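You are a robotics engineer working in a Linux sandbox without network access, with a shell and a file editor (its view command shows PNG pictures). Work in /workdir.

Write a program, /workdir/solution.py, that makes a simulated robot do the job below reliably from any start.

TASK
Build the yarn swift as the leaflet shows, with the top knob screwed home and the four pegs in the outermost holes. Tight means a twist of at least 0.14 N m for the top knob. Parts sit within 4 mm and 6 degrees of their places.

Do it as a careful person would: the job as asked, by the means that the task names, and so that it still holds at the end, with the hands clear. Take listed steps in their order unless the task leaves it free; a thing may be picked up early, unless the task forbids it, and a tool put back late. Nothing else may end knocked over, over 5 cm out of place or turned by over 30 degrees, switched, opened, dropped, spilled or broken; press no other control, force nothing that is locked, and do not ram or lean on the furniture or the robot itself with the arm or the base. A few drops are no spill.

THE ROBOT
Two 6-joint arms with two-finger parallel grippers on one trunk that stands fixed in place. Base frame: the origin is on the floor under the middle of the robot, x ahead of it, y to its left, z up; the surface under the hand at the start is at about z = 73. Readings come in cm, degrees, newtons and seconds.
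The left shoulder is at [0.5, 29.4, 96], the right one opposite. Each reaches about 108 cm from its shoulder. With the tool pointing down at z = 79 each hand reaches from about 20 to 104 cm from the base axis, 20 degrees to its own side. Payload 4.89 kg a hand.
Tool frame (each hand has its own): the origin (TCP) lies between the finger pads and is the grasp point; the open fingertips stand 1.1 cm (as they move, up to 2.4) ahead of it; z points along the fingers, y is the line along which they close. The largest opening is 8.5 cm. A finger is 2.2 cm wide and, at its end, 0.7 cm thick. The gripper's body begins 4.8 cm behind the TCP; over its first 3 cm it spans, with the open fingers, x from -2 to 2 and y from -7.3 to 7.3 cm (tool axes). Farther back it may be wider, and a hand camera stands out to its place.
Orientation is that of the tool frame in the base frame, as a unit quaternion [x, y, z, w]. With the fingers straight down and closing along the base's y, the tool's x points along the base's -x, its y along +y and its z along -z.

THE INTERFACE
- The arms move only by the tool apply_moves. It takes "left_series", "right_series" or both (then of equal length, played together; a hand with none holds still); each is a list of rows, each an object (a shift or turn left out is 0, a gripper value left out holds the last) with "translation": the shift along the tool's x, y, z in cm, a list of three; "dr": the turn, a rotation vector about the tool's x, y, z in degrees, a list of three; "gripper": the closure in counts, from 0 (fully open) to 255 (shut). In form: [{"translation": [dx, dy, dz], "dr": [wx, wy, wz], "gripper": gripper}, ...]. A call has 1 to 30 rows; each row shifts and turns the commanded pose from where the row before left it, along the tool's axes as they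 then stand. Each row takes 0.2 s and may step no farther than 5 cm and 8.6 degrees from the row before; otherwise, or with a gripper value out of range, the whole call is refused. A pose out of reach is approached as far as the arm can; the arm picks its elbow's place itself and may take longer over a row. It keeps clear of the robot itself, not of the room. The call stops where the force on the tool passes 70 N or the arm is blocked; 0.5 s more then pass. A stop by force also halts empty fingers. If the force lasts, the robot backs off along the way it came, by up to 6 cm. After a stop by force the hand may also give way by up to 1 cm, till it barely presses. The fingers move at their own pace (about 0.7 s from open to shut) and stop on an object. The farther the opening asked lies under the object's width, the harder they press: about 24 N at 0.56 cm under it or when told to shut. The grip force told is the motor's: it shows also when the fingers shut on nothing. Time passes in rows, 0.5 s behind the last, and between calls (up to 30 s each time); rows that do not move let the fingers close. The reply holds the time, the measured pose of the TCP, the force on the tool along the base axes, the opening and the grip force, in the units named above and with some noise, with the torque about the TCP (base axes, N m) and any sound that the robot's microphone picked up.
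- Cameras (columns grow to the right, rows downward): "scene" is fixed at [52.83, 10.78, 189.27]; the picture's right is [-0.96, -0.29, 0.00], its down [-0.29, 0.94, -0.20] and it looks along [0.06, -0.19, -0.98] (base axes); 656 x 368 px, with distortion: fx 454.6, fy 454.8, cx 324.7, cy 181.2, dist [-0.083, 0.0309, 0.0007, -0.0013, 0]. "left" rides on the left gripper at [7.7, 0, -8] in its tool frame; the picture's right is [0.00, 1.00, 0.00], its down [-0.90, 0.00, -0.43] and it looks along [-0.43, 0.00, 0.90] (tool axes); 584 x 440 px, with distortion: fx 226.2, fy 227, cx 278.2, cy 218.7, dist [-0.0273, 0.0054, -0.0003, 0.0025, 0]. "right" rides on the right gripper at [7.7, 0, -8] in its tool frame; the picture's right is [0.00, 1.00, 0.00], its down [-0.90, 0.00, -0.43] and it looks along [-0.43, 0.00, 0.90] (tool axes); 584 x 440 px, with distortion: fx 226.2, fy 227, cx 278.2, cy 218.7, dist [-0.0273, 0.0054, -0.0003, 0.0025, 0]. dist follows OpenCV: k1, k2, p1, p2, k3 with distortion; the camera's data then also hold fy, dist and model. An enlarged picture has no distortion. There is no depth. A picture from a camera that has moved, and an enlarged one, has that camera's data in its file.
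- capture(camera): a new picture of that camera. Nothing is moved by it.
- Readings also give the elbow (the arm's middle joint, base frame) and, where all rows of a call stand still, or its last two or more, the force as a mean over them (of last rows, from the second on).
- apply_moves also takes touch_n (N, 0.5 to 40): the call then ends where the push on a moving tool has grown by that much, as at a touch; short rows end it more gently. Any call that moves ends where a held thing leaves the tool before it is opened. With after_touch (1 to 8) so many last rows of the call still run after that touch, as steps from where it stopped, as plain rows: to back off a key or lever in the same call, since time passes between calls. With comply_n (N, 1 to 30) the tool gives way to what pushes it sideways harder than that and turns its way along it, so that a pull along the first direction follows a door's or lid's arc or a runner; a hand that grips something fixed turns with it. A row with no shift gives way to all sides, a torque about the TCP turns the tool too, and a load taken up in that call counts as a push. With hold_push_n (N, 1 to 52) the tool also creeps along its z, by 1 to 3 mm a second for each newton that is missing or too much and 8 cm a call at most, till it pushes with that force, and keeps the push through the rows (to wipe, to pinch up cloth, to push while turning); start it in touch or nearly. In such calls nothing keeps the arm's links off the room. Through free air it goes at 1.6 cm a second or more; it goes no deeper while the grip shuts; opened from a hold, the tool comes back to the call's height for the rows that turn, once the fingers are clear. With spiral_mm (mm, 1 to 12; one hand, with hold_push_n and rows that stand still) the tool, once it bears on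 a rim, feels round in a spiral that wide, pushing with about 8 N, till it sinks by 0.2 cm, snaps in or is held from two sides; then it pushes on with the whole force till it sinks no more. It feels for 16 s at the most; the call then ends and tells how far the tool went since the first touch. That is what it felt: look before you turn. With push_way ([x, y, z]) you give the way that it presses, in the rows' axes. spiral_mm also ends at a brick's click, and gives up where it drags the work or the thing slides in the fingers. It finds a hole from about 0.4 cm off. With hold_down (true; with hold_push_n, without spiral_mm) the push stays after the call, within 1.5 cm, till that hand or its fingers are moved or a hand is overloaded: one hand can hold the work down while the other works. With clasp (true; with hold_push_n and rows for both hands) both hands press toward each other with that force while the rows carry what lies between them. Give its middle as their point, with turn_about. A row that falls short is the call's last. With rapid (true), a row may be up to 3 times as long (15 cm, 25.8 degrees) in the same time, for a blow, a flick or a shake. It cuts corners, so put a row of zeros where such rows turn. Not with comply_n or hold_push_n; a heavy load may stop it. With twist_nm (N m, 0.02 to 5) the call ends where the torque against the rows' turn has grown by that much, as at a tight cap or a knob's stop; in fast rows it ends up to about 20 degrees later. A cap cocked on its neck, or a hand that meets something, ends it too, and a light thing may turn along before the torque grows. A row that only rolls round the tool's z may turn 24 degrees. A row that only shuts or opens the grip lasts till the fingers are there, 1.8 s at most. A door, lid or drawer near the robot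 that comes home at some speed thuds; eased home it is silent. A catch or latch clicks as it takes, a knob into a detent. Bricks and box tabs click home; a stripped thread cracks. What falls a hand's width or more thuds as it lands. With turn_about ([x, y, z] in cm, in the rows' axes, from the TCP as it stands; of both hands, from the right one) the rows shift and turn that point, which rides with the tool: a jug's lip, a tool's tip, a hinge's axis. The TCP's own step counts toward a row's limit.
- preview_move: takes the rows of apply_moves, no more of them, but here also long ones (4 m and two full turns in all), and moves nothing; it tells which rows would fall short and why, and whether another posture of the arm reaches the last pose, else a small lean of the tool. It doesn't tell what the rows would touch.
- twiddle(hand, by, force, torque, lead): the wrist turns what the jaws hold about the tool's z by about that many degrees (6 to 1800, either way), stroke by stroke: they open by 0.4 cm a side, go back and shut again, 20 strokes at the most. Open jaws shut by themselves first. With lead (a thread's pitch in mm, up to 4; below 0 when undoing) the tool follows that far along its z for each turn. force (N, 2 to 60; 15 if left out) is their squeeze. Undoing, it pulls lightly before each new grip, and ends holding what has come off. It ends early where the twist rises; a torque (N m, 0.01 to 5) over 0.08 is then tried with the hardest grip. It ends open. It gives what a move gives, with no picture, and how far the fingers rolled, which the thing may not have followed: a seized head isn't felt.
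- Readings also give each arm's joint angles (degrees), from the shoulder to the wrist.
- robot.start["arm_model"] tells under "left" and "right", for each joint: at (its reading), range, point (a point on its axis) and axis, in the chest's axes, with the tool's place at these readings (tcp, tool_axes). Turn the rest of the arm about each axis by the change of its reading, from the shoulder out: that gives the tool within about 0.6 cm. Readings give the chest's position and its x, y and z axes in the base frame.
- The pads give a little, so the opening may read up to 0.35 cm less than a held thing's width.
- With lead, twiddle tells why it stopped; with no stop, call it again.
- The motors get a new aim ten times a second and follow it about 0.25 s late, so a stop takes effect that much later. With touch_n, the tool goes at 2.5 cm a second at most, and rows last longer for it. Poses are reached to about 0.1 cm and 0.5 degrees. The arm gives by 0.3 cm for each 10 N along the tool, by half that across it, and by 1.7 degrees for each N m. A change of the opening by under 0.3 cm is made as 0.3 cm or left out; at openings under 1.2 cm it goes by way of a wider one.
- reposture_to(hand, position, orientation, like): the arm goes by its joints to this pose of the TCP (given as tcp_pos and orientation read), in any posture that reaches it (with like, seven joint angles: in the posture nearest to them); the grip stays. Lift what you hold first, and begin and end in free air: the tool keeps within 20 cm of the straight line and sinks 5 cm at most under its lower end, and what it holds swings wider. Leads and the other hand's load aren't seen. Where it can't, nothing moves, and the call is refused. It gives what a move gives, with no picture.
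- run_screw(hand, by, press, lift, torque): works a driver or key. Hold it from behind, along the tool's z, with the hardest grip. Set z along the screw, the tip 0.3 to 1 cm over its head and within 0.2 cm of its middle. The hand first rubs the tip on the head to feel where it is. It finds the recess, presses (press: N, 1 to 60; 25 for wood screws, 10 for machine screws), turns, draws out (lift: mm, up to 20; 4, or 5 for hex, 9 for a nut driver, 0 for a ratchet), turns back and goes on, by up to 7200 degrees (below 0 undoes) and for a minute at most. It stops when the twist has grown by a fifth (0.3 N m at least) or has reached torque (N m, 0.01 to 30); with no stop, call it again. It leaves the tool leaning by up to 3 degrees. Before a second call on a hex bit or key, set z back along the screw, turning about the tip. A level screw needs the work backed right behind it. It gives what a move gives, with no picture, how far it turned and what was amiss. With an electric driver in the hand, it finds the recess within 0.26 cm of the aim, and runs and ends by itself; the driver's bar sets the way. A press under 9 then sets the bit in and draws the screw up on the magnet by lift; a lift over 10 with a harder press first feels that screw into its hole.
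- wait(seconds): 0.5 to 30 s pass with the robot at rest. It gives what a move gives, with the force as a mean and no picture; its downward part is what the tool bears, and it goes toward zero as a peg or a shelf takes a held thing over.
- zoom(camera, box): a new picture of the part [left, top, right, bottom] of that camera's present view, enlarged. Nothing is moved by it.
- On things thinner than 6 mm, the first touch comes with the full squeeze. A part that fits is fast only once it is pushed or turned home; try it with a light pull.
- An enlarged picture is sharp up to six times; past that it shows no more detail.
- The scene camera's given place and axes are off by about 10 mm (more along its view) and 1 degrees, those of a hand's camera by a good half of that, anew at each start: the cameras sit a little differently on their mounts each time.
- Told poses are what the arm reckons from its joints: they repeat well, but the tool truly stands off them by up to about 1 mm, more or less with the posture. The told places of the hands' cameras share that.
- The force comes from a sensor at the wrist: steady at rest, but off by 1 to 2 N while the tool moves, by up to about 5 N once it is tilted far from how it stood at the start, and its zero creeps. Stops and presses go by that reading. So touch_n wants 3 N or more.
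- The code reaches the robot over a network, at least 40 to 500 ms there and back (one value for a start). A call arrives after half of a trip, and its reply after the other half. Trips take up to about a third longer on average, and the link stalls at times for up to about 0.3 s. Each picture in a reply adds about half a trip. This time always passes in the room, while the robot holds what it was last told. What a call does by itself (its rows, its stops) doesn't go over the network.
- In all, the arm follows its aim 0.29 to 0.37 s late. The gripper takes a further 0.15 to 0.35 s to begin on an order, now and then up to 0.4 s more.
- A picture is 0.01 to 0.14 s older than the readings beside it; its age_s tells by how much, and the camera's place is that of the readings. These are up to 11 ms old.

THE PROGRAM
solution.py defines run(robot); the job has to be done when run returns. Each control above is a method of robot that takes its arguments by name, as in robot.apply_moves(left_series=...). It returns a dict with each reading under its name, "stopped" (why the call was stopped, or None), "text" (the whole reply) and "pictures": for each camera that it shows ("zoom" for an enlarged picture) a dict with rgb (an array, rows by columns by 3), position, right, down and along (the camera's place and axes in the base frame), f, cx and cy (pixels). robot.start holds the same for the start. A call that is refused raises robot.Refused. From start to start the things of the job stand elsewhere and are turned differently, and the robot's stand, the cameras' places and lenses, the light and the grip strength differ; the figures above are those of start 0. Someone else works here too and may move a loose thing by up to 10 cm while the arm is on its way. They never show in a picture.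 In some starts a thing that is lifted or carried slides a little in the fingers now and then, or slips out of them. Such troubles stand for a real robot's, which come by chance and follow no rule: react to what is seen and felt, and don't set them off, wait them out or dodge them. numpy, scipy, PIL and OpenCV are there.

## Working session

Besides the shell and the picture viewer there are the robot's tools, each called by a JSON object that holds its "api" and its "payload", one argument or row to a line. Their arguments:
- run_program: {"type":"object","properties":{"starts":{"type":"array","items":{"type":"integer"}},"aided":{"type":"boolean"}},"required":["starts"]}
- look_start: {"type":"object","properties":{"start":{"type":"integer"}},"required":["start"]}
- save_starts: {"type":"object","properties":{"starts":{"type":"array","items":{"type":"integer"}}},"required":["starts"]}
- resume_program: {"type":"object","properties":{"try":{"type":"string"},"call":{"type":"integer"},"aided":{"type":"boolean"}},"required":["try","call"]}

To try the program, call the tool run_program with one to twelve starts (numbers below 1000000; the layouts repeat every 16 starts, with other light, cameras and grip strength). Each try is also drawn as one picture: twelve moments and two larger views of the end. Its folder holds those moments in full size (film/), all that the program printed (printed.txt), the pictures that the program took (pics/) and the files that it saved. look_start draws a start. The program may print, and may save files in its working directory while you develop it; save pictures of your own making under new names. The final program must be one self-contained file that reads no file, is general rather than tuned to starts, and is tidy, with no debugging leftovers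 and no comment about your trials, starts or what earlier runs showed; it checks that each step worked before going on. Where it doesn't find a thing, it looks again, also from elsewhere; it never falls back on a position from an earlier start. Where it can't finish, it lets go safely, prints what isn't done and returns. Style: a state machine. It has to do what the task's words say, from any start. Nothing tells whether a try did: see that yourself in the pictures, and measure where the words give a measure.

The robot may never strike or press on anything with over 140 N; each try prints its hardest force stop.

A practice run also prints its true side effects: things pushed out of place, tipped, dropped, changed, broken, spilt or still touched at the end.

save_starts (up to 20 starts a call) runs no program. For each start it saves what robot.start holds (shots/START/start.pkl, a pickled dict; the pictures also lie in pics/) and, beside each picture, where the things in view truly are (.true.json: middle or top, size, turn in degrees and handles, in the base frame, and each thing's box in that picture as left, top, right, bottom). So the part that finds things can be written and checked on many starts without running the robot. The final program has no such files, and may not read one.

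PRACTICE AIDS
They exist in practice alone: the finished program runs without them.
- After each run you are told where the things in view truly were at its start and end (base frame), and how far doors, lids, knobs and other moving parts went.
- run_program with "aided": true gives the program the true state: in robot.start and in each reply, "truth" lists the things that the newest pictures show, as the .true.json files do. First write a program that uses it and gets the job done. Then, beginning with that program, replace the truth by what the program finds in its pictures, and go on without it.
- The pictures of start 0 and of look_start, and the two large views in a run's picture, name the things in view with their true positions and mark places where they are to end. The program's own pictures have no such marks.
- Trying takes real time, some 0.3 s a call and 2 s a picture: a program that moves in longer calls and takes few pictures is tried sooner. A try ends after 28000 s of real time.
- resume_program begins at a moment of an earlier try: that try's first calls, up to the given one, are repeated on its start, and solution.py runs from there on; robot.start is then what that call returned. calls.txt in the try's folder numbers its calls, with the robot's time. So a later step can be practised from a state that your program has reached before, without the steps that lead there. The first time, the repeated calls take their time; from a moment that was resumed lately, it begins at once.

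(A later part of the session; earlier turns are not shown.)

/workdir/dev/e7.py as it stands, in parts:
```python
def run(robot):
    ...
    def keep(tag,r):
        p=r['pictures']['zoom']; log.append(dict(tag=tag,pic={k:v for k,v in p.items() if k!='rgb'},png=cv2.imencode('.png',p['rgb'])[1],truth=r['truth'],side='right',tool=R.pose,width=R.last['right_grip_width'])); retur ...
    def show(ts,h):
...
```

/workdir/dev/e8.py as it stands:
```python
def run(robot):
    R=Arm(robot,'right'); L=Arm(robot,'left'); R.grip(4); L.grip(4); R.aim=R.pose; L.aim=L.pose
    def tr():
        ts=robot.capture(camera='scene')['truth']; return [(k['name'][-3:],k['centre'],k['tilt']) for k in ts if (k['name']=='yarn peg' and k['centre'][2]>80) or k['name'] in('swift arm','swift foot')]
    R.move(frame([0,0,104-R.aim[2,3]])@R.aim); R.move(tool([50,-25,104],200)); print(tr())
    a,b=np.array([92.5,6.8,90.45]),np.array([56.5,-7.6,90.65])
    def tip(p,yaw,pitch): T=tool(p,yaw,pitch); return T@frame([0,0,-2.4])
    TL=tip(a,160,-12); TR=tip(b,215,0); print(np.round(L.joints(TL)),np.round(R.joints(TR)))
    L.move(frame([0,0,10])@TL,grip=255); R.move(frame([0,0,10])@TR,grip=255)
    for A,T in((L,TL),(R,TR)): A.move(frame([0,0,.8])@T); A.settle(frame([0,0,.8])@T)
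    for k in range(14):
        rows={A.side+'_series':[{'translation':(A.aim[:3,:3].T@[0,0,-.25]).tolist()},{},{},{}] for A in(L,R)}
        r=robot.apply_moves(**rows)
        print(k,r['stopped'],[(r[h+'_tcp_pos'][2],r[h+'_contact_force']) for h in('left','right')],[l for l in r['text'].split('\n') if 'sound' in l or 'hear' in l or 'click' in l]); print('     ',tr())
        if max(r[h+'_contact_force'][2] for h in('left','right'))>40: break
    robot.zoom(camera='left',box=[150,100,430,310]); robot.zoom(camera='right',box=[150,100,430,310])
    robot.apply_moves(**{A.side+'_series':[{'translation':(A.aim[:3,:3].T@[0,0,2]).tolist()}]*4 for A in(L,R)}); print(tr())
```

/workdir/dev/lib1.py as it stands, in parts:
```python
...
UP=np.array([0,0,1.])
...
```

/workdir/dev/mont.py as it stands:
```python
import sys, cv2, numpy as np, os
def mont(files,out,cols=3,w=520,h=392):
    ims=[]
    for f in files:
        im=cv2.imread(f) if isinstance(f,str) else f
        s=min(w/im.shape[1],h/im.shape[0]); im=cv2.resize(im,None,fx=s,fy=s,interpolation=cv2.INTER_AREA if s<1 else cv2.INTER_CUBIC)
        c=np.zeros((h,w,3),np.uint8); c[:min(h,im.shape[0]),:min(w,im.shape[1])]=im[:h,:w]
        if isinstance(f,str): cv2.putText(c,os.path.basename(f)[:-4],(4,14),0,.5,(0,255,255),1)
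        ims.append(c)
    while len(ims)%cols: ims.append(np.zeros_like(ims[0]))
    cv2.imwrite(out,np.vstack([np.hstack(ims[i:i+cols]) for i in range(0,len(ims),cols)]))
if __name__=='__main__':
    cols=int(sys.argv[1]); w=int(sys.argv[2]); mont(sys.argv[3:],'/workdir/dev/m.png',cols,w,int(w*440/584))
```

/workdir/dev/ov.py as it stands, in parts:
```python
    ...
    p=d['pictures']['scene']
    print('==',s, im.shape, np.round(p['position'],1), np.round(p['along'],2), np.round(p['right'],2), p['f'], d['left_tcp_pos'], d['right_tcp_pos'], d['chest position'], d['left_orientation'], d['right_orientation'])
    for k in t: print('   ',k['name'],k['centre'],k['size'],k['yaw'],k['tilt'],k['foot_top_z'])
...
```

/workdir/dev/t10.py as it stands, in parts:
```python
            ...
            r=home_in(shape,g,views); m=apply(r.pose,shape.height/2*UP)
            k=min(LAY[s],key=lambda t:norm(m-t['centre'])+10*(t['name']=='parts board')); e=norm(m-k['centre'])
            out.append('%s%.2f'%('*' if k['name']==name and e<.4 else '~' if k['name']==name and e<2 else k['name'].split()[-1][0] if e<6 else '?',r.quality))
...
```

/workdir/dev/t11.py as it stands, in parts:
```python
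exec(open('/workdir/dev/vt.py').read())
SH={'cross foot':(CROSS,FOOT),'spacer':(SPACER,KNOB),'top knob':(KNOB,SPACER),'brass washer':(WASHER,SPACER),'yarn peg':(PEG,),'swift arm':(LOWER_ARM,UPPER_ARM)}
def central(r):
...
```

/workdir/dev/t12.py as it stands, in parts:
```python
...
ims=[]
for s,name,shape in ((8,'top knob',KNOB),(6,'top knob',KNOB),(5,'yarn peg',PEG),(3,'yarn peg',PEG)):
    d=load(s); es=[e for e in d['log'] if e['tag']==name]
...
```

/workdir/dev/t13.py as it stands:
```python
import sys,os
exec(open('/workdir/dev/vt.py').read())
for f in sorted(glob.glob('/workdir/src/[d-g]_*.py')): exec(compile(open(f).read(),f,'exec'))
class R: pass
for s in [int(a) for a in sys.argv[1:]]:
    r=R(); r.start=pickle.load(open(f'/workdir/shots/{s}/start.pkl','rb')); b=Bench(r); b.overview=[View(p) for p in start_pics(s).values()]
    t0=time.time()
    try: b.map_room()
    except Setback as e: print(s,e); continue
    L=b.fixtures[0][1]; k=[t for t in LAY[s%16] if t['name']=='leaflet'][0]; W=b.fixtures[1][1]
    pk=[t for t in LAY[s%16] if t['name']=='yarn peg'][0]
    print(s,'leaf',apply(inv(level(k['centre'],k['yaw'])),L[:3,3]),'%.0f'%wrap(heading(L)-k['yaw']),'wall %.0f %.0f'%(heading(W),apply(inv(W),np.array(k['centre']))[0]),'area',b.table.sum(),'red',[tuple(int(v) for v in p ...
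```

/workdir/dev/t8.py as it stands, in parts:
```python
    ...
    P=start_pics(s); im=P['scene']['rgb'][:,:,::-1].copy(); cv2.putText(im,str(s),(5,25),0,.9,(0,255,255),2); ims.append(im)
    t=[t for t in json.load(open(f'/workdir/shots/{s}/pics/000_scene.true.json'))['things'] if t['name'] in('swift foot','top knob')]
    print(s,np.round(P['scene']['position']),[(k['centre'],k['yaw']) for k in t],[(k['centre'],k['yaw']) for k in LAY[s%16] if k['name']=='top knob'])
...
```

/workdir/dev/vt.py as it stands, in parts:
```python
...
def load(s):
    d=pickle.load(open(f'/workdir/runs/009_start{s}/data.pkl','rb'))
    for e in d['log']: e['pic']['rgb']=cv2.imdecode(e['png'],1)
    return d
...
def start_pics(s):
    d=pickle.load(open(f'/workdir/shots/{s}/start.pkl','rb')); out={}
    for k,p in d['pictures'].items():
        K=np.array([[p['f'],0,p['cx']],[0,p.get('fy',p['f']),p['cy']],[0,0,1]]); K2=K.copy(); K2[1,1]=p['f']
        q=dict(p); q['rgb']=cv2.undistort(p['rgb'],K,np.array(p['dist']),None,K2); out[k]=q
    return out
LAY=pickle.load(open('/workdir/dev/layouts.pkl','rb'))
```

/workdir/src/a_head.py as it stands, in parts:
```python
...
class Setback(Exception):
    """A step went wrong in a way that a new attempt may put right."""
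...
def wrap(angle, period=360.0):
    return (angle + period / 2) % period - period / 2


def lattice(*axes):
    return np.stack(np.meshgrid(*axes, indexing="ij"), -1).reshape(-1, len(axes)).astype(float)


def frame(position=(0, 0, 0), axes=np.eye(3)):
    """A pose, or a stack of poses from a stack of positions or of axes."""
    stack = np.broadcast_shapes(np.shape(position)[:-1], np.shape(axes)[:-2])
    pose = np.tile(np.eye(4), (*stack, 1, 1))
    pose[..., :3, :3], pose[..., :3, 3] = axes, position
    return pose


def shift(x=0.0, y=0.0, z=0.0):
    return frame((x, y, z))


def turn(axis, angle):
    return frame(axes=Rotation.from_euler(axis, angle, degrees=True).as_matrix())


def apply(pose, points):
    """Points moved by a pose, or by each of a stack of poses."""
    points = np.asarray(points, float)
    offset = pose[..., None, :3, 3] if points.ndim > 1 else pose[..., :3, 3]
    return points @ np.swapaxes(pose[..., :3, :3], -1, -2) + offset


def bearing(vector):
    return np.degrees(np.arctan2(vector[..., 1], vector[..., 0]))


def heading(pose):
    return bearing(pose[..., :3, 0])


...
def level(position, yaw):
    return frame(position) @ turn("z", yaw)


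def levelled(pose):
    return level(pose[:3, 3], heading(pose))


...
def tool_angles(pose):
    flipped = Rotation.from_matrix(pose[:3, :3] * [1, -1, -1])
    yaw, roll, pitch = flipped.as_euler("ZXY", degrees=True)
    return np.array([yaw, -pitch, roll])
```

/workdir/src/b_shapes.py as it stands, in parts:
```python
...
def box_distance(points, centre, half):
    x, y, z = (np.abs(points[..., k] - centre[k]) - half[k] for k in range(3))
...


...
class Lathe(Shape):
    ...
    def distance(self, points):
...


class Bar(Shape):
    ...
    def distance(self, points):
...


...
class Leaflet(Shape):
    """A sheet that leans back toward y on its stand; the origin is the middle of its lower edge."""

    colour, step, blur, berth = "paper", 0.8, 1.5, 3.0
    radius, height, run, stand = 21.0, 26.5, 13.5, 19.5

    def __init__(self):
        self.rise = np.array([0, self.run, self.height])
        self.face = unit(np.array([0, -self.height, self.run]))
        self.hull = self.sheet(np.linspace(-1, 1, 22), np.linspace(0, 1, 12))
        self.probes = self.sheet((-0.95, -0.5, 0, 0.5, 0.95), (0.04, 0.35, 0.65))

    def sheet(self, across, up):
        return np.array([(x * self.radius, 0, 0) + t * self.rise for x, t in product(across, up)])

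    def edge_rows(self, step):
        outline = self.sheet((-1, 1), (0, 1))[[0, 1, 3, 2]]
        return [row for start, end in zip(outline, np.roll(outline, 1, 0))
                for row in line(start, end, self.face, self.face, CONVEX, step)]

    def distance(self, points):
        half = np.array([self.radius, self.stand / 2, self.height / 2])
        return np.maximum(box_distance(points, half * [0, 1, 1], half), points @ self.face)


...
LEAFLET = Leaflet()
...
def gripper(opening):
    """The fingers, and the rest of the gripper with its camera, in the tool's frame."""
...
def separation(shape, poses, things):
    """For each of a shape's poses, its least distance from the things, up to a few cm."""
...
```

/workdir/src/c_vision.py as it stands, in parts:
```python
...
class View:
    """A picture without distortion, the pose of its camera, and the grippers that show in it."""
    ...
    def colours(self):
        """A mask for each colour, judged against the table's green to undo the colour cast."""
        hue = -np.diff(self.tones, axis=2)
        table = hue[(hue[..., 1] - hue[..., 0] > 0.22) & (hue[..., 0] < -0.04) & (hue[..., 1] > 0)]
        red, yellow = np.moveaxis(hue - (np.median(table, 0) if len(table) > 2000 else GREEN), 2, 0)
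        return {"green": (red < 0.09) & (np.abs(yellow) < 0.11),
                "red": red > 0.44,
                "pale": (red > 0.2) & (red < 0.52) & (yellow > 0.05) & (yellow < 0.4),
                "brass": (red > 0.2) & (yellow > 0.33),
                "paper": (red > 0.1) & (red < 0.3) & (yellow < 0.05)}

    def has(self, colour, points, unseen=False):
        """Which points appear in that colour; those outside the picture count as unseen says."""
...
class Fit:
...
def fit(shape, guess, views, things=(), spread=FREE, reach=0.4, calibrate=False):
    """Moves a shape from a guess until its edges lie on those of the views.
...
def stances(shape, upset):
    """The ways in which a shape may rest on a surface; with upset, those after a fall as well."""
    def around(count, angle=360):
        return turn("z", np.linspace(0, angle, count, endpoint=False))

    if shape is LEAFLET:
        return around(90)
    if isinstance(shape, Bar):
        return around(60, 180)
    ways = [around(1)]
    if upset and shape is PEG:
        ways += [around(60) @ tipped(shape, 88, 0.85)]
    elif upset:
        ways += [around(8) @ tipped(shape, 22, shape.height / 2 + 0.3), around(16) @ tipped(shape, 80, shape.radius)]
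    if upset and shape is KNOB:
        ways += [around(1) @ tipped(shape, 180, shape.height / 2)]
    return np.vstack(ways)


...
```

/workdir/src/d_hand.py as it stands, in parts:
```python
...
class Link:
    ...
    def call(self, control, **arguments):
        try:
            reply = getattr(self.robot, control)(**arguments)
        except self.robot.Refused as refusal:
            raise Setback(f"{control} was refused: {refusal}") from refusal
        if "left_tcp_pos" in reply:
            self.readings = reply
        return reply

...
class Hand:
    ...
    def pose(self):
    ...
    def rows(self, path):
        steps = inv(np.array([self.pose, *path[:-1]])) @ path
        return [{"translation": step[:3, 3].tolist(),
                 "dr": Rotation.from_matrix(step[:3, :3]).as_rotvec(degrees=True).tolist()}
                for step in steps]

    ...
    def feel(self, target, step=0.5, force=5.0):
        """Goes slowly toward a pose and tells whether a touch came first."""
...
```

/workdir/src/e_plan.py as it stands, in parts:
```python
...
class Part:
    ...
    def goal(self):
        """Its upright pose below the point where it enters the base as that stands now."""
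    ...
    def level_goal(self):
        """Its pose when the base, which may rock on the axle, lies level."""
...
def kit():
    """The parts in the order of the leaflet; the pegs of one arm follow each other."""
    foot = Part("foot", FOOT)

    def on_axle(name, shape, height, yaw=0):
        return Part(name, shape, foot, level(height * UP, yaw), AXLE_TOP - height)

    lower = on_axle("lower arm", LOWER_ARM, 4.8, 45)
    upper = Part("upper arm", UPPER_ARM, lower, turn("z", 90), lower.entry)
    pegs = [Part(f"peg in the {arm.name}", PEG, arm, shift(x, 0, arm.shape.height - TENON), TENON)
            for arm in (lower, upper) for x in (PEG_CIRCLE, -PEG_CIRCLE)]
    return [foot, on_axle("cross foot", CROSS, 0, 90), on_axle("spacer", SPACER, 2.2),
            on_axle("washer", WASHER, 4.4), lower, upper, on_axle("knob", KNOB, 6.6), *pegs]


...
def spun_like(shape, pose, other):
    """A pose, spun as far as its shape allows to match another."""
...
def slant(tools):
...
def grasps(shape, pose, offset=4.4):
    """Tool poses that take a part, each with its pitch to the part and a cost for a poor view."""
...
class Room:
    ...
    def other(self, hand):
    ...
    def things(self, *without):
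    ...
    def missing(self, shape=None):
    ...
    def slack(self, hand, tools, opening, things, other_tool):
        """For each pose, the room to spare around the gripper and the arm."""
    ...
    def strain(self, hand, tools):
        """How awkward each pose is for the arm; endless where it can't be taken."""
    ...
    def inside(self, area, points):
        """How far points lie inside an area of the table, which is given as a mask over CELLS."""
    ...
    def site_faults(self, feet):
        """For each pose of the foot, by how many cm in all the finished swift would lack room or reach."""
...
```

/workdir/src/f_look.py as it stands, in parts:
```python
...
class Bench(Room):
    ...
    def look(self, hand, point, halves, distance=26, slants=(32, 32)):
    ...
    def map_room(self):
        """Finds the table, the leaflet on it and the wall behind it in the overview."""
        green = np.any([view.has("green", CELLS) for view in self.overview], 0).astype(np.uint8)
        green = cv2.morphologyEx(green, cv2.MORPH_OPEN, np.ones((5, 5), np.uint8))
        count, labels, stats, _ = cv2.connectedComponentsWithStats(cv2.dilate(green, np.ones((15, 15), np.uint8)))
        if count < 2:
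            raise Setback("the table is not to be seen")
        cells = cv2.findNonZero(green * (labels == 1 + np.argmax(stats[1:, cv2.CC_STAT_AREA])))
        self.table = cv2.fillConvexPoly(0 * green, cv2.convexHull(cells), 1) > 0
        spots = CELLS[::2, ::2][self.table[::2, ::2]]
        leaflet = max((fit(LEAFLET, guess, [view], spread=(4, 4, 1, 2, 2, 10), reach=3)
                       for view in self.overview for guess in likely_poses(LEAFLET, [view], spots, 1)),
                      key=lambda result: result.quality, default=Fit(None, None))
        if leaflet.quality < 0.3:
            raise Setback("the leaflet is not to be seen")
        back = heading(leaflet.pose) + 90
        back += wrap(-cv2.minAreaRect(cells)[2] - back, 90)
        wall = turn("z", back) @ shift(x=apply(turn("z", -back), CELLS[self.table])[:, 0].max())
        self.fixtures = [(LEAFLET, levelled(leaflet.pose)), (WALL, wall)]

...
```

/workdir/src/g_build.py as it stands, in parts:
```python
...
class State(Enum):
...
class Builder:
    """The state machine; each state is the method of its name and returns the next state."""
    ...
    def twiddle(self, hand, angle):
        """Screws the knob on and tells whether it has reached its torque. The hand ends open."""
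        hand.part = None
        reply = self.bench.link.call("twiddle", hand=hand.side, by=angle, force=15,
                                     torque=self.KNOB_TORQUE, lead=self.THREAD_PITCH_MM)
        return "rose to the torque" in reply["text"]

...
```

View /workdir/dev/m.png

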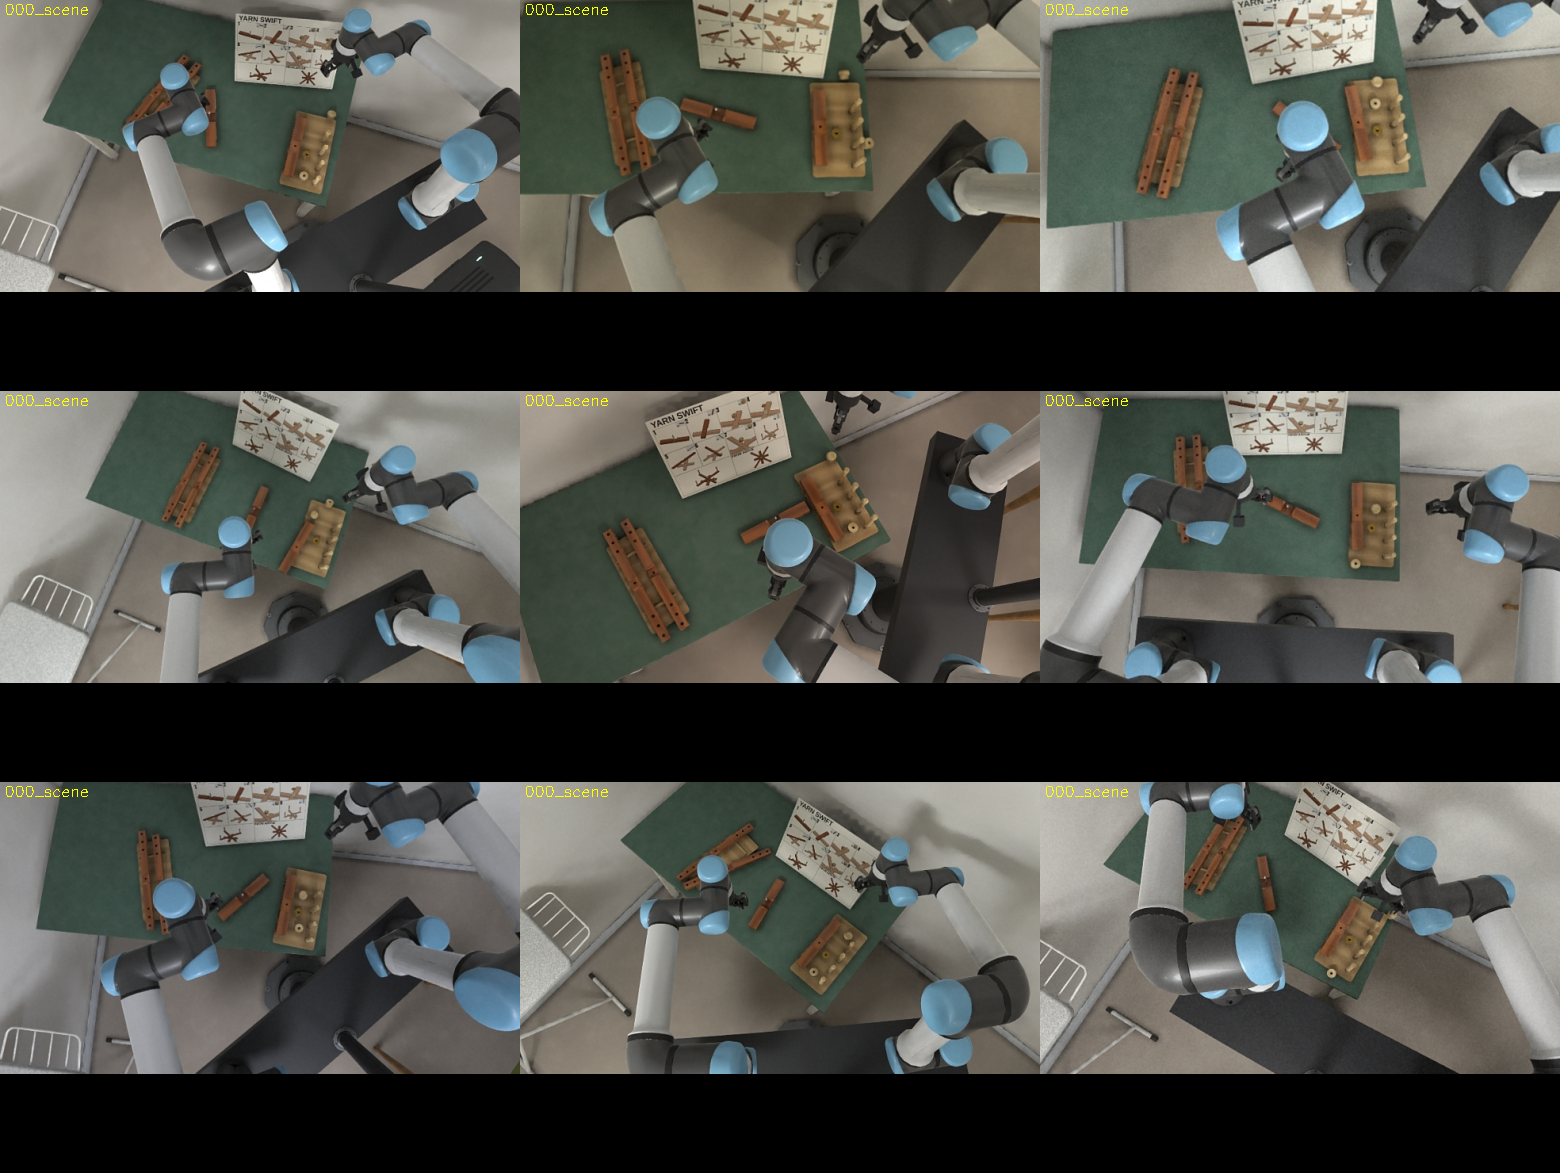

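```bash
cd /workdir && python - <<'E'
import re
p='src/b_shapes.py'; s=open(p).read()
s=s.replace('''        self.probes = self.sheet((-0.95, -0.5, 0, 0.5, 0.95), (0.04, 0.35, 0.65))
''','''        self.margin = self.sheet(np.linspace(-0.95, 0.95, 9), [0.04])
        self.print = self.sheet(np.linspace(-0.9, 0.9, 10), (0.15, 0.3, 0.45, 0.6))
        self.surround = np.vstack([lattice(np.linspace(-20, 20, 7), [-1.5], [0]),
                                   lattice((-23, 23), (1, 4), [0])])
''').replace('''    colour, step, blur, berth = "paper", 0.8, 1.5, 3.0
''','''    step, berth = 0.8, 3.0
''')
open(p,'w').write(s)
p='src/c_vision.py'; s=open(p).read()
s=s.replace('''    if shape is LEAFLET:
        return around(90)
''','')
s=s.replace('''        return {"green": (red < 0.09) & (np.abs(yellow) < 0.11),
                "red": red > 0.44,
                "pale": (red > 0.2) & (red < 0.52) & (yellow > 0.05) & (yellow < 0.4),
                "brass": (red > 0.2) & (yellow > 0.33),
                "paper": (red > 0.1) & (red < 0.3) & (yellow < 0.05)}
''','''        paper = (red > 0.1) & (red < 0.3) & (yellow < 0.05)
        light = self.tones.mean(2)
        ink = cv2.morphologyEx(light, cv2.MORPH_BLACKHAT, np.ones((9, 9), np.uint8)) > 0.15
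        return {"green": (red < 0.09) & (np.abs(yellow) < 0.11),
                "red": red > 0.44,
                "pale": (red > 0.2) & (red < 0.52) & (yellow > 0.05) & (yellow < 0.4),
                "brass": (red > 0.2) & (red < 0.5) & (yellow > 0.36),
                "paper": paper,
                "print": (cv2.blur(1.0 * ink, (15, 15)) > 0.05) & (cv2.blur(1.0 * paper, (15, 15)) > 0.3)}
''')
s+='''

def find_leaflet(views, spots):
    """The pose of the printed sheet that stands on one of the spots and faces the robot."""
    places, yaws = lattice(np.arange(len(spots)), np.arange(-60, 61, 4)).T
    spots = spots[places.astype(int)]
    poses = level(spots, bearing(spots) - 90 + yaws)
    tests = (("paper", LEAFLET.margin), ("green", LEAFLET.surround), ("print", LEAFLET.print))
    scores = np.array([np.prod([view.has(colour, apply(poses, points)).mean(1)
                                for colour, points in tests], 0) for view in views])
    best = np.argmax((scores ** 2).sum(0))
    if scores[:, best].max() < 0.2:
        raise Setback("the leaflet is not to be seen")
    view = views[np.argmax(scores[:, best])]
    print('score',scores[:,best],end=' ')
    return levelled(fit(LEAFLET, poses[best], [view], spread=(4, 4, 1, 1, 1, 10), reach=3).pose)
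'''
open(p,'w').write(s)
p='src/f_look.py'; s=open(p).read()
a=s.index('        spots = CELLS[::2, ::2][self.table[::2, ::2]]'); b=s.index('        back += wrap')
s=s[:a]+'''        leaflet = find_leaflet(self.overview, CELLS[::2, ::2][self.table[::2, ::2]])
        back = heading(leaflet) + 90
'''+s[b:]
s=s.replace("(LEAFLET, levelled(leaflet.pose))","(LEAFLET, leaflet)")
open(p,'w').write(s)
E
export OMP_NUM_THREADS=1; (python dev/t13.py $(seq 0 17) > dev/o_a.txt 2>&1 &) ; python dev/t13.py $(seq 18 31) 35 45 51 61 > dev/o_b.txt 2>&1; sleep 5; cat dev/o_a.txt dev/o_b.txt | sed 's/red \[.*brass/brass/'
```

```text
score [0.71 0.48 0.24] 0 leaf [ -1.18  -8.7  -14.67] 0 wall -45 -14 area 8424 brass [(41, -25)] 1.3s
score [0.82 0.18 0.24] 1 leaf [  1.21 -10.83 -10.62] 0 wall 0 -12 area 8296 brass [(68, -21)] 1.2s
score [0.75 0.28 0.  ] 2 leaf [ -2.32 -11.27 -11.73] 1 wall -45 -17 area 8650 brass [(43, -7)] 1.1s
score [0.66 0.13 0.05] 3 leaf [  0.86 -11.4  -13.65] -1 wall -45 -18 area 8002 brass [(44, -7)] 1.1s
score [0.8  0.21 0.2 ] 4 leaf [ -2.39  -9.21 -13.05] 0 wall -45 -16 area 8071 brass [(44, -16)] 1.1s
score [0.78 0.14 0.04] 5 leaf [  0.78 -10.36 -13.76] -1 wall -45 -16 area 8331 brass [(44, -7)] 1.2s
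score [0.67 0.07 0.03] 6 leaf [  7.08 -12.23 -11.94] -1 wall -45 -20 area 8765 brass [(45, -13)] 1.2s
score [0.78 0.51 0.06] 7 leaf [  0.79  -8.54 -13.76] -1 wall -47 -18 area 8828 brass [(41, -33)] 1.3s
score [0.61 0.08 0.01] 8 leaf [ -2.57 -11.25 -13.26] -1 wall -45 -21 area 8591 brass [(44, -23)] 1.2s
score [0.68 0.08 0.07] 9 leaf [  0.06  -8.7  -10.91] -1 wall -1 -14 area 8662 brass [(54, -26)] 1.1s
score [0.78 0.06 0.  ] 10 leaf [  0.68  -7.91 -12.8 ] 1 wall -42 -15 area 7444 brass [] 1.0s
score [0.72 0.15 0.13] 11 leaf [  0.71  -8.83 -12.79] -1 wall -45 -19 area 8526 brass [(45, -23)] 1.2s
score [0.75 0.06 0.05] 12 leaf [  0.93  -7.65 -10.33] -0 wall -46 -16 area 8598 brass [(43, -8)] 1.2s
score [0.72 0.33 0.31] 13 leaf [ -2.19  -9.95 -13.15] 1 wall 0 -13 area 8007 brass [(43, 11)] 1.1s
score [0.85 0.05 0.05] 14 leaf [  0.67  -7.9  -11.89] 0 wall -45 -15 area 8249 brass [(46, -21)] 1.2s
score [0.75 0.35 0.43] 15 leaf [ -1.62  -8.59 -13.72] 1 wall -45 -13 area 8688 brass [(44, -31)] 1.2s
score [0.71 0.41 0.08] 16 leaf [ -0.91  -8.96 -14.31] -1 wall -45 -14 area 8016 brass [] 1.1s
score [0.75 0.   0.13] 17 leaf [ -1.22  -6.96 -13.8 ] 0 wall 0 -14 area 8677 brass [(68, -21)] 1.3s
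score [0.77 0.09 0.  ] 18 leaf [  0.15  -8.87 -10.2 ] 0 wall -46 -17 area 7904 brass [(43, -9)] 1.3s
score [0.77 0.3  0.03] 19 leaf [  1.75  -9.8  -14.73] -1 wall -45 -18 area 8208 brass [(43, -8)] 1.2s
score [0.75 0.15 0.27] 20 leaf [ -2.   -10.08 -14.15] -1 wall -46 -16 area 8036 brass [(43, -15)] 1.1s
score [0.62 0.49 0.03] 21 leaf [ -0.31 -10.29 -12.72] 0 wall -45 -18 area 8646 brass [(45, -6)] 1.2s
score [0.82 0.11 0.11] 22 leaf [  0.28  -7.78 -10.72] -0 wall -45 -22 area 8047 brass [(48, -14)] 1.1s
score [0.8  0.14 0.  ] 23 leaf [ -0.95 -12.19 -13.46] 0 wall -45 -18 area 8825 brass [(41, -34)] 1.2s
score [0.64 0.33 0.22] 24 leaf [ -0.02  -9.32 -12.05] -1 wall -45 -22 area 8525 brass [(43, -24)] 1.1s
score [0.44 0.18 0.47] 25 leaf [ -0.03 -10.2  -12.54] 0 wall 0 -11 area 8585 brass [(53, -27)] 1.2s
score [0.73 0.37 0.31] 26 leaf [  0.43  -9.   -13.44] -0 wall -45 -15 area 8174 brass [(39, -18)] 1.2s
score [0.85 0.31 0.18] 27 leaf [  1.16  -9.18 -12.19] -1 wall -45 -18 area 8470 brass [(45, -24)] 1.2s
score [0.8  0.13 0.1 ] 28 leaf [ -0.26 -10.47 -14.42] 1 wall -45 -13 area 8027 brass [(42, -8)] 1.1s
score [0.7  0.42 0.29] 29 leaf [ -2.64 -12.14 -11.15] -0 wall 0 -12 area 8430 brass [(42, 11)] 1.2s
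score [0.75 0.04 0.14] 30 leaf [ -0.61  -7.77 -11.76] 1 wall -44 -16 area 8784 brass [(46, -20)] 1.2s
score [0.77 0.22 0.13] 31 leaf [ -2.26 -10.38 -11.92] -1 wall -45 -11 area 8457 brass [(44, -29)] 1.2s
score [0.8  0.15 0.08] 35 leaf [  0.03  -9.06 -11.19] -0 wall -45 -20 area 8165 brass [(45, -9)] 1.1s
score [0.43 0.45 0.52] 45 leaf [  0.75 -10.6  -13.  ] 1 wall 0 -15 area 8642 brass [(43, 10)] 1.2s
score [0.7  0.08 0.05] 51 leaf [ -0.44  -8.38 -12.95] 0 wall -46 -19 area 8487 brass [(45, -8)] 1.1s
score [0.57 0.29 0.18] 61 leaf [ -8.17  -6.29 -16.22] 0 wall 0 -14 area 8329 brass [(43, 9)] 1.2s
```

```bash
cd /workdir && sed -i "/print('score'/d" src/c_vision.py && python - <<'E'
import pickle
L=pickle.load(open('dev/layouts.pkl','rb'))
for s in (0,8,13): 
    for t in L[s]: print(s,{k:v for k,v in t.items() if k not in('box',)})
E
cat > dev/mock.py <<'E'
import sys,os
exec(open('/workdir/dev/vt.py').read())
for f in sorted(glob.glob('/workdir/src/[d-g]_*.py')): exec(compile(open(f).read(),f,'exec'))
class Fake:
    class Refused(Exception): pass
    def __init__(s,n):
        s.start=pickle.load(open(f'/workdir/shots/{n}/start.pkl','rb')); s.r=dict(s.start); s.t=0; s.calls=0; s.pics=0; s.turns=0
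    def apply_moves(s,left_series=None,right_series=None,**k):
        r=dict(s.r); s.calls+=1
        for side,rows in (('left',left_series),('right',right_series)):
            if not rows: continue
            T=frame(r[side+'_tcp_pos'],Rotation.from_quat(r[side+'_orientation']).as_matrix())
            assert len(rows)<=30
            for row in rows:
                d=np.array(row.get('translation',[0,0,0.])); w=np.array(row.get('dr',[0,0,0.]))
                if norm(d)>5 or norm(w)>8.6: raise s.Refused(f'{d} {w}')
                T=T@frame(d,Rotation.from_rotvec(w,degrees=True).as_matrix())
                if 'gripper' in row:
                    o=max(8.53-0.0335*row['gripper'],0)
                    if row['gripper']>250:
                        p=min((p for p in s.b.parts if p.pose is not None),key=lambda p:p.shape.distance(apply(inv(p.pose),T[:3,3]))); o=p.shape.width-.1
                    r[side+'_grip_width']=o
            r[side+'_tcp_pos']=T[:3,3].tolist(); r[side+'_orientation']=Rotation.from_matrix(T[:3,:3]).as_quat().tolist()
            r[side+'_contact_force']=[0,0,max(0,(83.8+10.6-5.75-.3-T[2,3])*14)]
        s.t+=.2*len(left_series or right_series)+.9
        r['stopped']=None; s.r=r; return r
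    def twiddle(s,hand,**k):
        s.turns+=k['by']; s.t+=k['by']/12; r=dict(s.r); r['text']='rose to the torque' if s.turns>2000 else ''; r[hand+'_grip_width']=4.4; s.r=r; return r
class MB(Bench):
    def view(s,*a): s.link.robot.pics+=1; s.link.robot.t+=.6; return None
    def take_overview(s): s.overview=[View(p) for p in start_pics(s.n).values()]
    def calibrate(s,h): h.calibrated=True
    def map_bare_table(s,hand):
        s.bare=s.inside(s.table,CELLS)>2
        s.bare&=LEAFLET.distance(apply(inv(s.fixtures[0][1]),CELLS+UP))>2
        for t in LAY[s.n%16]:
            if t['name'] in('parts board','swift arm'): s.bare&=box_distance(apply(inv(level(t['centre'],t['yaw'])),CELLS*[1,1,0]+UP*t['centre'][2]),np.zeros(3),np.array(t['size'])/2)>(0 if t['name']!='swift arm' else 2)
    def search(s):
        arms=[LOWER_ARM,UPPER_ARM]
        for t in LAY[s.n%16]:
            sh={'swift foot':FOOT,'cross foot':CROSS,'spacer':SPACER,'brass washer':WASHER,'top knob':KNOB,'yarn peg':PEG}.get(t['name'])
            if t['name']=='swift arm': sh=arms.pop(FLIP*(len(arms)-1))
            if sh and s.missing(sh):
                P=level(t['centre'],t['yaw'])@turn('z',90*FLIP*(t['tilt']>5))@turn('y',t['tilt'])@shift(z=-t['size'][2]/2)
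                if sh is FOOT: P[2,3]=73
                s.put(s.missing(sh)[0],P)
        if s.missing(): print('missing',[p.name for p in s.missing()]); raise SystemExit
    def refit(s,part,views,reach=0): pass
    def refit_hold(s,hand,views): pass
class MBuilder(Builder):
    def offset(s,hand,part):
        s.bench.look(hand,part.goal()[:3,3]+min(part.shape.height/2,3)*UP,(18,7),27,(40,40))
        part.pose=spun_like(part.shape,part.base.pose@part.seat,part.pose); return np.eye(4)
    def lower(s):
        h=s.hand; h.feel(shift(z=h.part.level_goal()[2,3]-h.part.pose[2,3])@h.pose,.3); return True
    def pick(s):
        st=Builder.pick(s); h=s.hand
        s.log.append('%s:%s%s p%d s%d'%(s.part.name[:3],h.side[0].upper(),'' if st is State.PLACE else '*',tool_angles(h.pose)[1],slant(h.pose))); return st
    def site(s):
        a=s.foot.pose.copy(); f=None; st=Builder.site(s); s.log.append('site %.0f/%.0f fault %.1f->%.1f'%(gap(a,s.foot.pose),wrap(heading(a)-heading(s.foot.pose)),*s.bench.site_faults(np.array([a,s.foot.pose])))); return st
_print=print
def print(*a,**k):
    if str(a[0]).startswith(('The ','Both')) and 'built' not in a[0]: return
    _print(*a,**k)
FLIP=int(os.environ.get('FLIP',0))
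for n in [int(a) for a in sys.argv[1:]]:
    r=Fake(n); B=MBuilder(r); B.bench=b=MB(r); b.n=n; B.foot=B.part=b.foot; r.b=b; B.log=[]; B.PATIENCE=2
    t0=time.time(); print('==',n)
    try: B.run()
    except SystemExit: pass
    print('  ','; '.join(B.log)); print('   sim %.0fs calls %d pics %d cpu %.0fs'%(r.t,r.calls,r.pics,time.time()-t0))
E
export OMP_NUM_THREADS=1; timeout 500 python dev/mock.py 0
```

```text
0 {'name': 'swift foot', 'centre': [74.1, -0.8, 76.8], 'size': [25.0, 4.0, 7.6], 'yaw': -100.0, 'tilt': 0, 'foot_top_z': [73.0, 80.6]}
0 {'name': 'cross foot', 'centre': [45.8, -23.4, 74.9], 'size': [25.0, 4.0, 2.2], 'yaw': -43.0, 'tilt': 0, 'foot_top_z': [73.8, 76.0]}
0 {'name': 'spacer', 'centre': [43.7, -30.2, 74.9], 'size': [3.4, 3.2, 2.2], 'yaw': 37.0, 'tilt': 0, 'foot_top_z': [73.8, 76.0]}
0 {'name': 'brass washer', 'centre': [40.7, -25.9, 74.9], 'size': [3.2, 3.0, 0.4], 'yaw': -133.0, 'tilt': 0, 'foot_top_z': [74.7, 75.1]}
0 {'name': 'swift arm', 'centre': [94.2, 11.3, 75.5], 'size': [42.0, 3.0, 1.8], 'yaw': -48.0, 'tilt': 0, 'foot_top_z': [74.6, 76.4]}
0 {'name': 'swift arm', 'centre': [99.2, 15.7, 75.5], 'size': [42.0, 3.0, 1.8], 'yaw': -48.0, 'tilt': 180, 'foot_top_z': [74.6, 76.4]}
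0 {'name': 'yarn peg', 'centre': [29.3, -22.8, 79.7], 'size': [2.0, 2.0, 11.5], 'yaw': -133.0, 'tilt': 0, 'foot_top_z': [74.0, 85.5]}
0 {'name': 'yarn peg', 'centre': [33.7, -26.9, 79.7], 'size': [2.0, 2.0, 11.5], 'yaw': -133.0, 'tilt': 0, 'foot_top_z': [74.0, 85.5]}
0 {'name': 'yarn peg', 'centre': [38.1, -31.0, 79.7], 'size': [2.0, 2.0, 11.5], 'yaw': -133.0, 'tilt': 0, 'foot_top_z': [74.0, 85.5]}
0 {'name': 'yarn peg', 'centre': [42.5, -35.1, 79.7], 'size': [2.0, 2.0, 11.5], 'yaw': -133.0, 'tilt': 0, 'foot_top_z': [74.0, 85.5]}
0 {'name': 'top knob', 'centre': [51.2, -40.5, 75.2], 'size': [3.6, 3.6, 2.9], 'yaw': 48.0, 'tilt': 0, 'foot_top_z': [73.8, 76.7]}
0 {'name': 'parts board', 'centre': [41.8, -27.6, 74.3], 'size': [17.0, 32.0, 2.6], 'yaw': -133.0, 'tilt': 0, 'foot_top_z': [73.0, 75.6]}
0 {'name': 'leaflet', 'centre': [84.2, -35.9, 86.3], 'size': [42.0, 19.3, 26.5], 'yaw': -139.0, 'tilt': 0, 'foot_top_z': [73.0, 99.5]}
0 {'name': 'parts board', 'centre': [96.7, 13.5, 73.8], 'size': [14.0, 34.0, 1.6], 'yaw': -138.0, 'tilt': 0, 'foot_top_z': [73.0, 74.6]}
8 {'name': 'swift foot', 'centre': [75.3, -1.8, 76.8], 'size': [25.0, 4.0, 7.6], 'yaw': -152.0, 'tilt': 0, 'foot_top_z': [73.0, 80.6]}
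8 {'name': 'cross foot', 'centre': [48.3, -21.7, 74.9], 'size': [25.0, 4.0, 2.2], 'yaw': -45.0, 'tilt': 0, 'foot_top_z': [73.8, 76.0]}
8 {'name': 'spacer', 'centre': [33.6, -28.7, 74.6], 'size': [3.4, 3.2, 2.2], 'yaw': 139.0, 'tilt': 20, 'foot_top_z': [73.0, 76.2]}
8 {'name': 'brass washer', 'centre': [43.1, -24.0, 74.9], 'size': [3.2, 3.0, 0.4], 'yaw': -135.0, 'tilt': 0, 'foot_top_z': [74.7, 75.1]}
8 {'name': 'swift arm', 'centre': [96.1, 15.8, 75.5], 'size': [42.0, 3.0, 1.8], 'yaw': -30.0, 'tilt': 0, 'foot_top_z': [74.6, 76.4]}
8 {'name': 'swift arm', 'centre': [99.4, 21.5, 75.5], 'size': [42.0, 3.0, 1.8], 'yaw': -30.0, 'tilt': 180, 'foot_top_z': [74.6, 76.4]}
8 {'name': 'yarn peg', 'centre': [31.8, -20.5, 79.7], 'size': [2.0, 2.0, 11.5], 'yaw': -135.0, 'tilt': 0, 'foot_top_z': [74.0, 85.5]}
8 {'name': 'yarn peg', 'centre': [36.1, -24.7, 79.7], 'size': [2.0, 2.0, 11.5], 'yaw': -135.0, 'tilt': 0, 'foot_top_z': [74.0, 85.5]}
8 {'name': 'yarn peg', 'centre': [40.3, -29.0, 79.7], 'size': [2.0, 2.0, 11.5], 'yaw': -135.0, 'tilt': 0, 'foot_top_z': [74.0, 85.5]}
8 {'name': 'yarn peg', 'centre': [44.5, -33.2, 79.7], 'size': [2.0, 2.0, 11.5], 'yaw': -135.0, 'tilt': 0, 'foot_top_z': [74.0, 85.5]}
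8 {'name': 'top knob', 'centre': [54.9, -41.1, 74.8], 'size': [3.6, 3.6, 2.9], 'yaw': 29.0, 'tilt': 76, 'foot_top_z': [71.9, 77.6]}
8 {'name': 'parts board', 'centre': [44.2, -25.8, 74.3], 'size': [17.0, 32.0, 2.6], 'yaw': -135.0, 'tilt': 0, 'foot_top_z': [73.0, 75.6]}
8 {'name': 'leaflet', 'centre': [81.7, -29.8, 86.3], 'size': [42.0, 19.3, 26.5], 'yaw': -140.0, 'tilt': 0, 'foot_top_z': [73.0, 99.5]}
8 {'name': 'parts board', 'centre': [97.8, 18.7, 73.8], 'size': [14.0, 34.0, 1.6], 'yaw': -120.0, 'tilt': 0, 'foot_top_z': [73.0, 74.6]}
13 {'name': 'swift foot', 'centre': [49.0, 50.9, 76.8], 'size': [25.0, 4.0, 7.6], 'yaw': -141.0, 'tilt': 0, 'foot_top_z': [73.0, 80.6]}
13 {'name': 'cross foot', 'centre': [45.5, 15.1, 74.9], 'size': [25.0, 4.0, 2.2], 'yaw': -5.0, 'tilt': 0, 'foot_top_z': [73.8, 76.0]}
13 {'name': 'spacer', 'centre': [28.1, 10.5, 74.6], 'size': [3.4, 3.2, 2.2], 'yaw': 83.0, 'tilt': 21, 'foot_top_z': [73.0, 76.2]}
13 {'name': 'brass washer', 'centre': [43.1, 10.0, 74.9], 'size': [3.2, 3.0, 0.4], 'yaw': -95.0, 'tilt': 0, 'foot_top_z': [74.7, 75.1]}
13 {'name': 'swift arm', 'centre': [52.4, 74.5, 75.5], 'size': [42.0, 3.0, 1.8], 'yaw': 5.0, 'tilt': 0, 'foot_top_z': [74.6, 76.4]}
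13 {'name': 'swift arm', 'centre': [51.9, 81.1, 75.5], 'size': [42.0, 3.0, 1.8], 'yaw': 5.0, 'tilt': 180, 'foot_top_z': [74.6, 76.4]}
13 {'name': 'yarn peg', 'centre': [32.1, 5.4, 79.7], 'size': [2.0, 2.0, 11.5], 'yaw': -95.0, 'tilt': 0, 'foot_top_z': [74.0, 85.5]}
13 {'name': 'yarn peg', 'centre': [38.1, 4.9, 79.7], 'size': [2.0, 2.0, 11.5], 'yaw': -95.0, 'tilt': 0, 'foot_top_z': [74.0, 85.5]}
13 {'name': 'yarn peg', 'centre': [44.1, 4.3, 79.7], 'size': [2.0, 2.0, 11.5], 'yaw': -95.0, 'tilt': 0, 'foot_top_z': [74.0, 85.5]}
13 {'name': 'yarn peg', 'centre': [50.1, 3.8, 79.7], 'size': [2.0, 2.0, 11.5], 'yaw': -95.0, 'tilt': 0, 'foot_top_z': [74.0, 85.5]}
13 {'name': 'top knob', 'centre': [60.8, -1.3, 74.9], 'size': [3.6, 3.6, 2.9], 'yaw': 171.0, 'tilt': 21, 'foot_top_z': [72.6, 77.1]}
13 {'name': 'parts board', 'centre': [45.0, 9.3, 74.3], 'size': [17.0, 32.0, 2.6], 'yaw': -95.0, 'tilt': 0, 'foot_top_z': [73.0, 75.6]}
13 {'name': 'parts board', 'centre': [52.2, 77.8, 73.8], 'size': [14.0, 34.0, 1.6], 'yaw': -85.0, 'tilt': 0, 'foot_top_z': [73.0, 74.6]}
13 {'name': 'leaflet', 'centre': [79.7, 33.4, 86.3], 'size': [42.0, 19.3, 26.5], 'yaw': -101.0, 'tilt': 0, 'foot_top_z': [73.0, 99.5]}
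== 0
Setback in pick: no hand can take the washer.
Setback in pick: no hand can take the washer.
Not done: washer, lower arm, upper arm, knob, peg in the lower arm, peg in the lower arm, peg in the upper arm, peg in the upper arm.
   site 3/10 fault 8.8->0.0; cro:L p0 s0; spa:L p-20 s19
   sim 181s calls 59 pics 35 cpu 10s
```

```bash
cd /workdir && sed -i "s/if t\['name'\]=='swift arm': sh=arms.pop(FLIP\*(len(arms)-1))/if t['name']=='swift arm': sh=arms[t['tilt']>90]; t=dict(t,tilt=0)/" dev/mock.py && grep -n -i "washer" dev/e*.py | head; python - <<'E'
import sys; sys.argv=['x']
exec(open('/workdir/dev/mock.py').read())
r=Fake(0); b=MB(r); b.n=0; r.b=b; b.take_overview(); b.map_room(); b.search()
for p in b.parts[1:3]: p.pose=p.goal(); p.placed=True
w=b.parts[3]; tools,pi,c=grasps(WASHER,w.pose); print(len(tools),set(pi))
for h in b.hands:
    f,bo=gripper(4.0)
    print(h.side,np.round(b.strain(h,tools),1)); print(separation(f,tools,b.things(w))); print(separation(bo,tools,b.things(w))); print(b.slack(h,tools,4.0,b.things(w),b.other(h).rest))
E
ls runs/009_start0/pics | head -30
```

```text
dev/e2.py:12:    for name,i,w,dz,half in (('yarn peg',3,4,3.8,7),('top knob',0,6,2.2,3),('spacer',0,5,2.0,3),('brass washer',0,4.6,1.9,3)):
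dev/e2.py:15:        if name=='brass washer': R=down(47)
dev/e3.py:21:    for name,dz,zs,w,yaw in (('spacer',2.0,76.3,5,47),('brass washer',1.9,77.6,4.6,47)):
dev/e6.py:30:        names=['swift arm'] if a is L else ['cross foot','spacer','brass washer','top knob','yarn peg']
dev/e6.py:32:            c=np.array(tr('brass washer')[0]['centre'])
24 {np.float64(0.0)}
left [0.  0.  0.  0.  0.  0.  0.  0.  0.  0.  0.  0.  0.  0.  0.  0.  0.  0.  0.2 0.9 inf inf 0.8 0.2]
[1.83 2.39 2.98 3.6  3.52 3.04 2.96 2.6  2.05 1.62 1.69 1.59 1.83 2.39 2.98 3.6  3.52 3.04 2.96 2.6  2.05 1.62 1.69 1.59]
[-0.3   0.33  0.16 -0.24 -0.24 -0.24 -0.7  -0.65 -0.25 -1.13 -1.7  -1.39 -0.3  -0.24  0.29 -0.18 -0.24 -0.19 -0.7  -0.65 -0.25 -1.13 -1.7  -1.39]
[-0.8  -0.17 -0.34 -0.74 -0.74 -0.74 -1.2  -1.15 -0.75 -1.63 -2.2  -1.89 -0.8  -0.74 -0.21 -0.68 -0.74 -0.69 -1.2  -1.15 -0.75 -1.63 -2.2  -1.89]
right [inf inf 0.7 0.1 0.  0.  0.  0.  0.  0.  0.  0.  0.  0.  0.  0.  0.  0.  0.  0.  0.  0.  0.3 1. ]
[1.83 2.39 2.98 3.6  3.52 3.04 2.96 2.6  2.05 1.62 1.69 1.59 1.83 2.39 2.98 3.6  3.52 3.04 2.96 2.6  2.05 1.62 1.69 1.59]
[-0.3   0.33  0.16 -0.24 -0.24 -0.24 -0.7  -0.65 -0.25 -1.13 -1.7  -1.39 -0.3  -0.24  0.29 -0.18 -0.24 -0.19 -0.7  -0.65 -0.25 -1.13 -1.7  -1.39]
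[-0.8  -0.17 -0.34 -0.74 -0.74 -0.74 -1.2  -1.15 -0.75 -1.63 -2.2  -1.89 -0.8  -0.74 -0.21 -0.68 -0.74 -0.69 -1.2  -1.15 -0.75 -1.63 -2.2  -1.89]ls: cannot access 'runs/009_start0/pics': No such file or directory
```

```bash
cd /workdir && python - <<'E'
exec(open('/workdir/dev/vt.py').read())
d=load(8); print([(i,e.get('tag'),e.get('side')) for i,e in enumerate(d['log'])], d['log'][0].keys())
ims=[e['pic']['rgb'][:,:,::-1] for e in d['log']]
mont(ims[-12:],'/workdir/dev/m.png',4,400,301)
E
```

```text
[(0, 'scene', None), (1, 'tile', None), (2, 'tile', None), (3, 'tile', None), (4, 'tile', None), (5, 'high', 'left'), (6, 'cal', 'left'), (7, 'cal', 'left'), (8, 'cal', 'left'), (9, 'cal', 'left'), (10, 'swift arm', 'left'), (11, 'swift arm', 'left'), (12, 'swift arm', 'left'), (13, 'swift arm', 'left'), (14, 'high', 'right'), (15, 'cal', 'right'), (16, 'cal', 'right'), (17, 'cal', 'right'), (18, 'cal', 'right'), (19, 'board', 'right'), (20, 'board', 'right'), (21, 'cross foot', 'right'), (22, 'cross foot', 'right'), (23, 'spacer', 'right'), (24, 'spacer', 'right'), (25, 'brass washer', 'right'), (26, 'brass washer', 'right'), (27, 'top knob', 'right'), (28, 'top knob', 'right'), (29, 'yarn peg', 'right'), (30, 'yarn peg', 'right')] dict_keys(['tag', 'pic', 'png', 'truth', 'side', 'tool', 'width'])
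```

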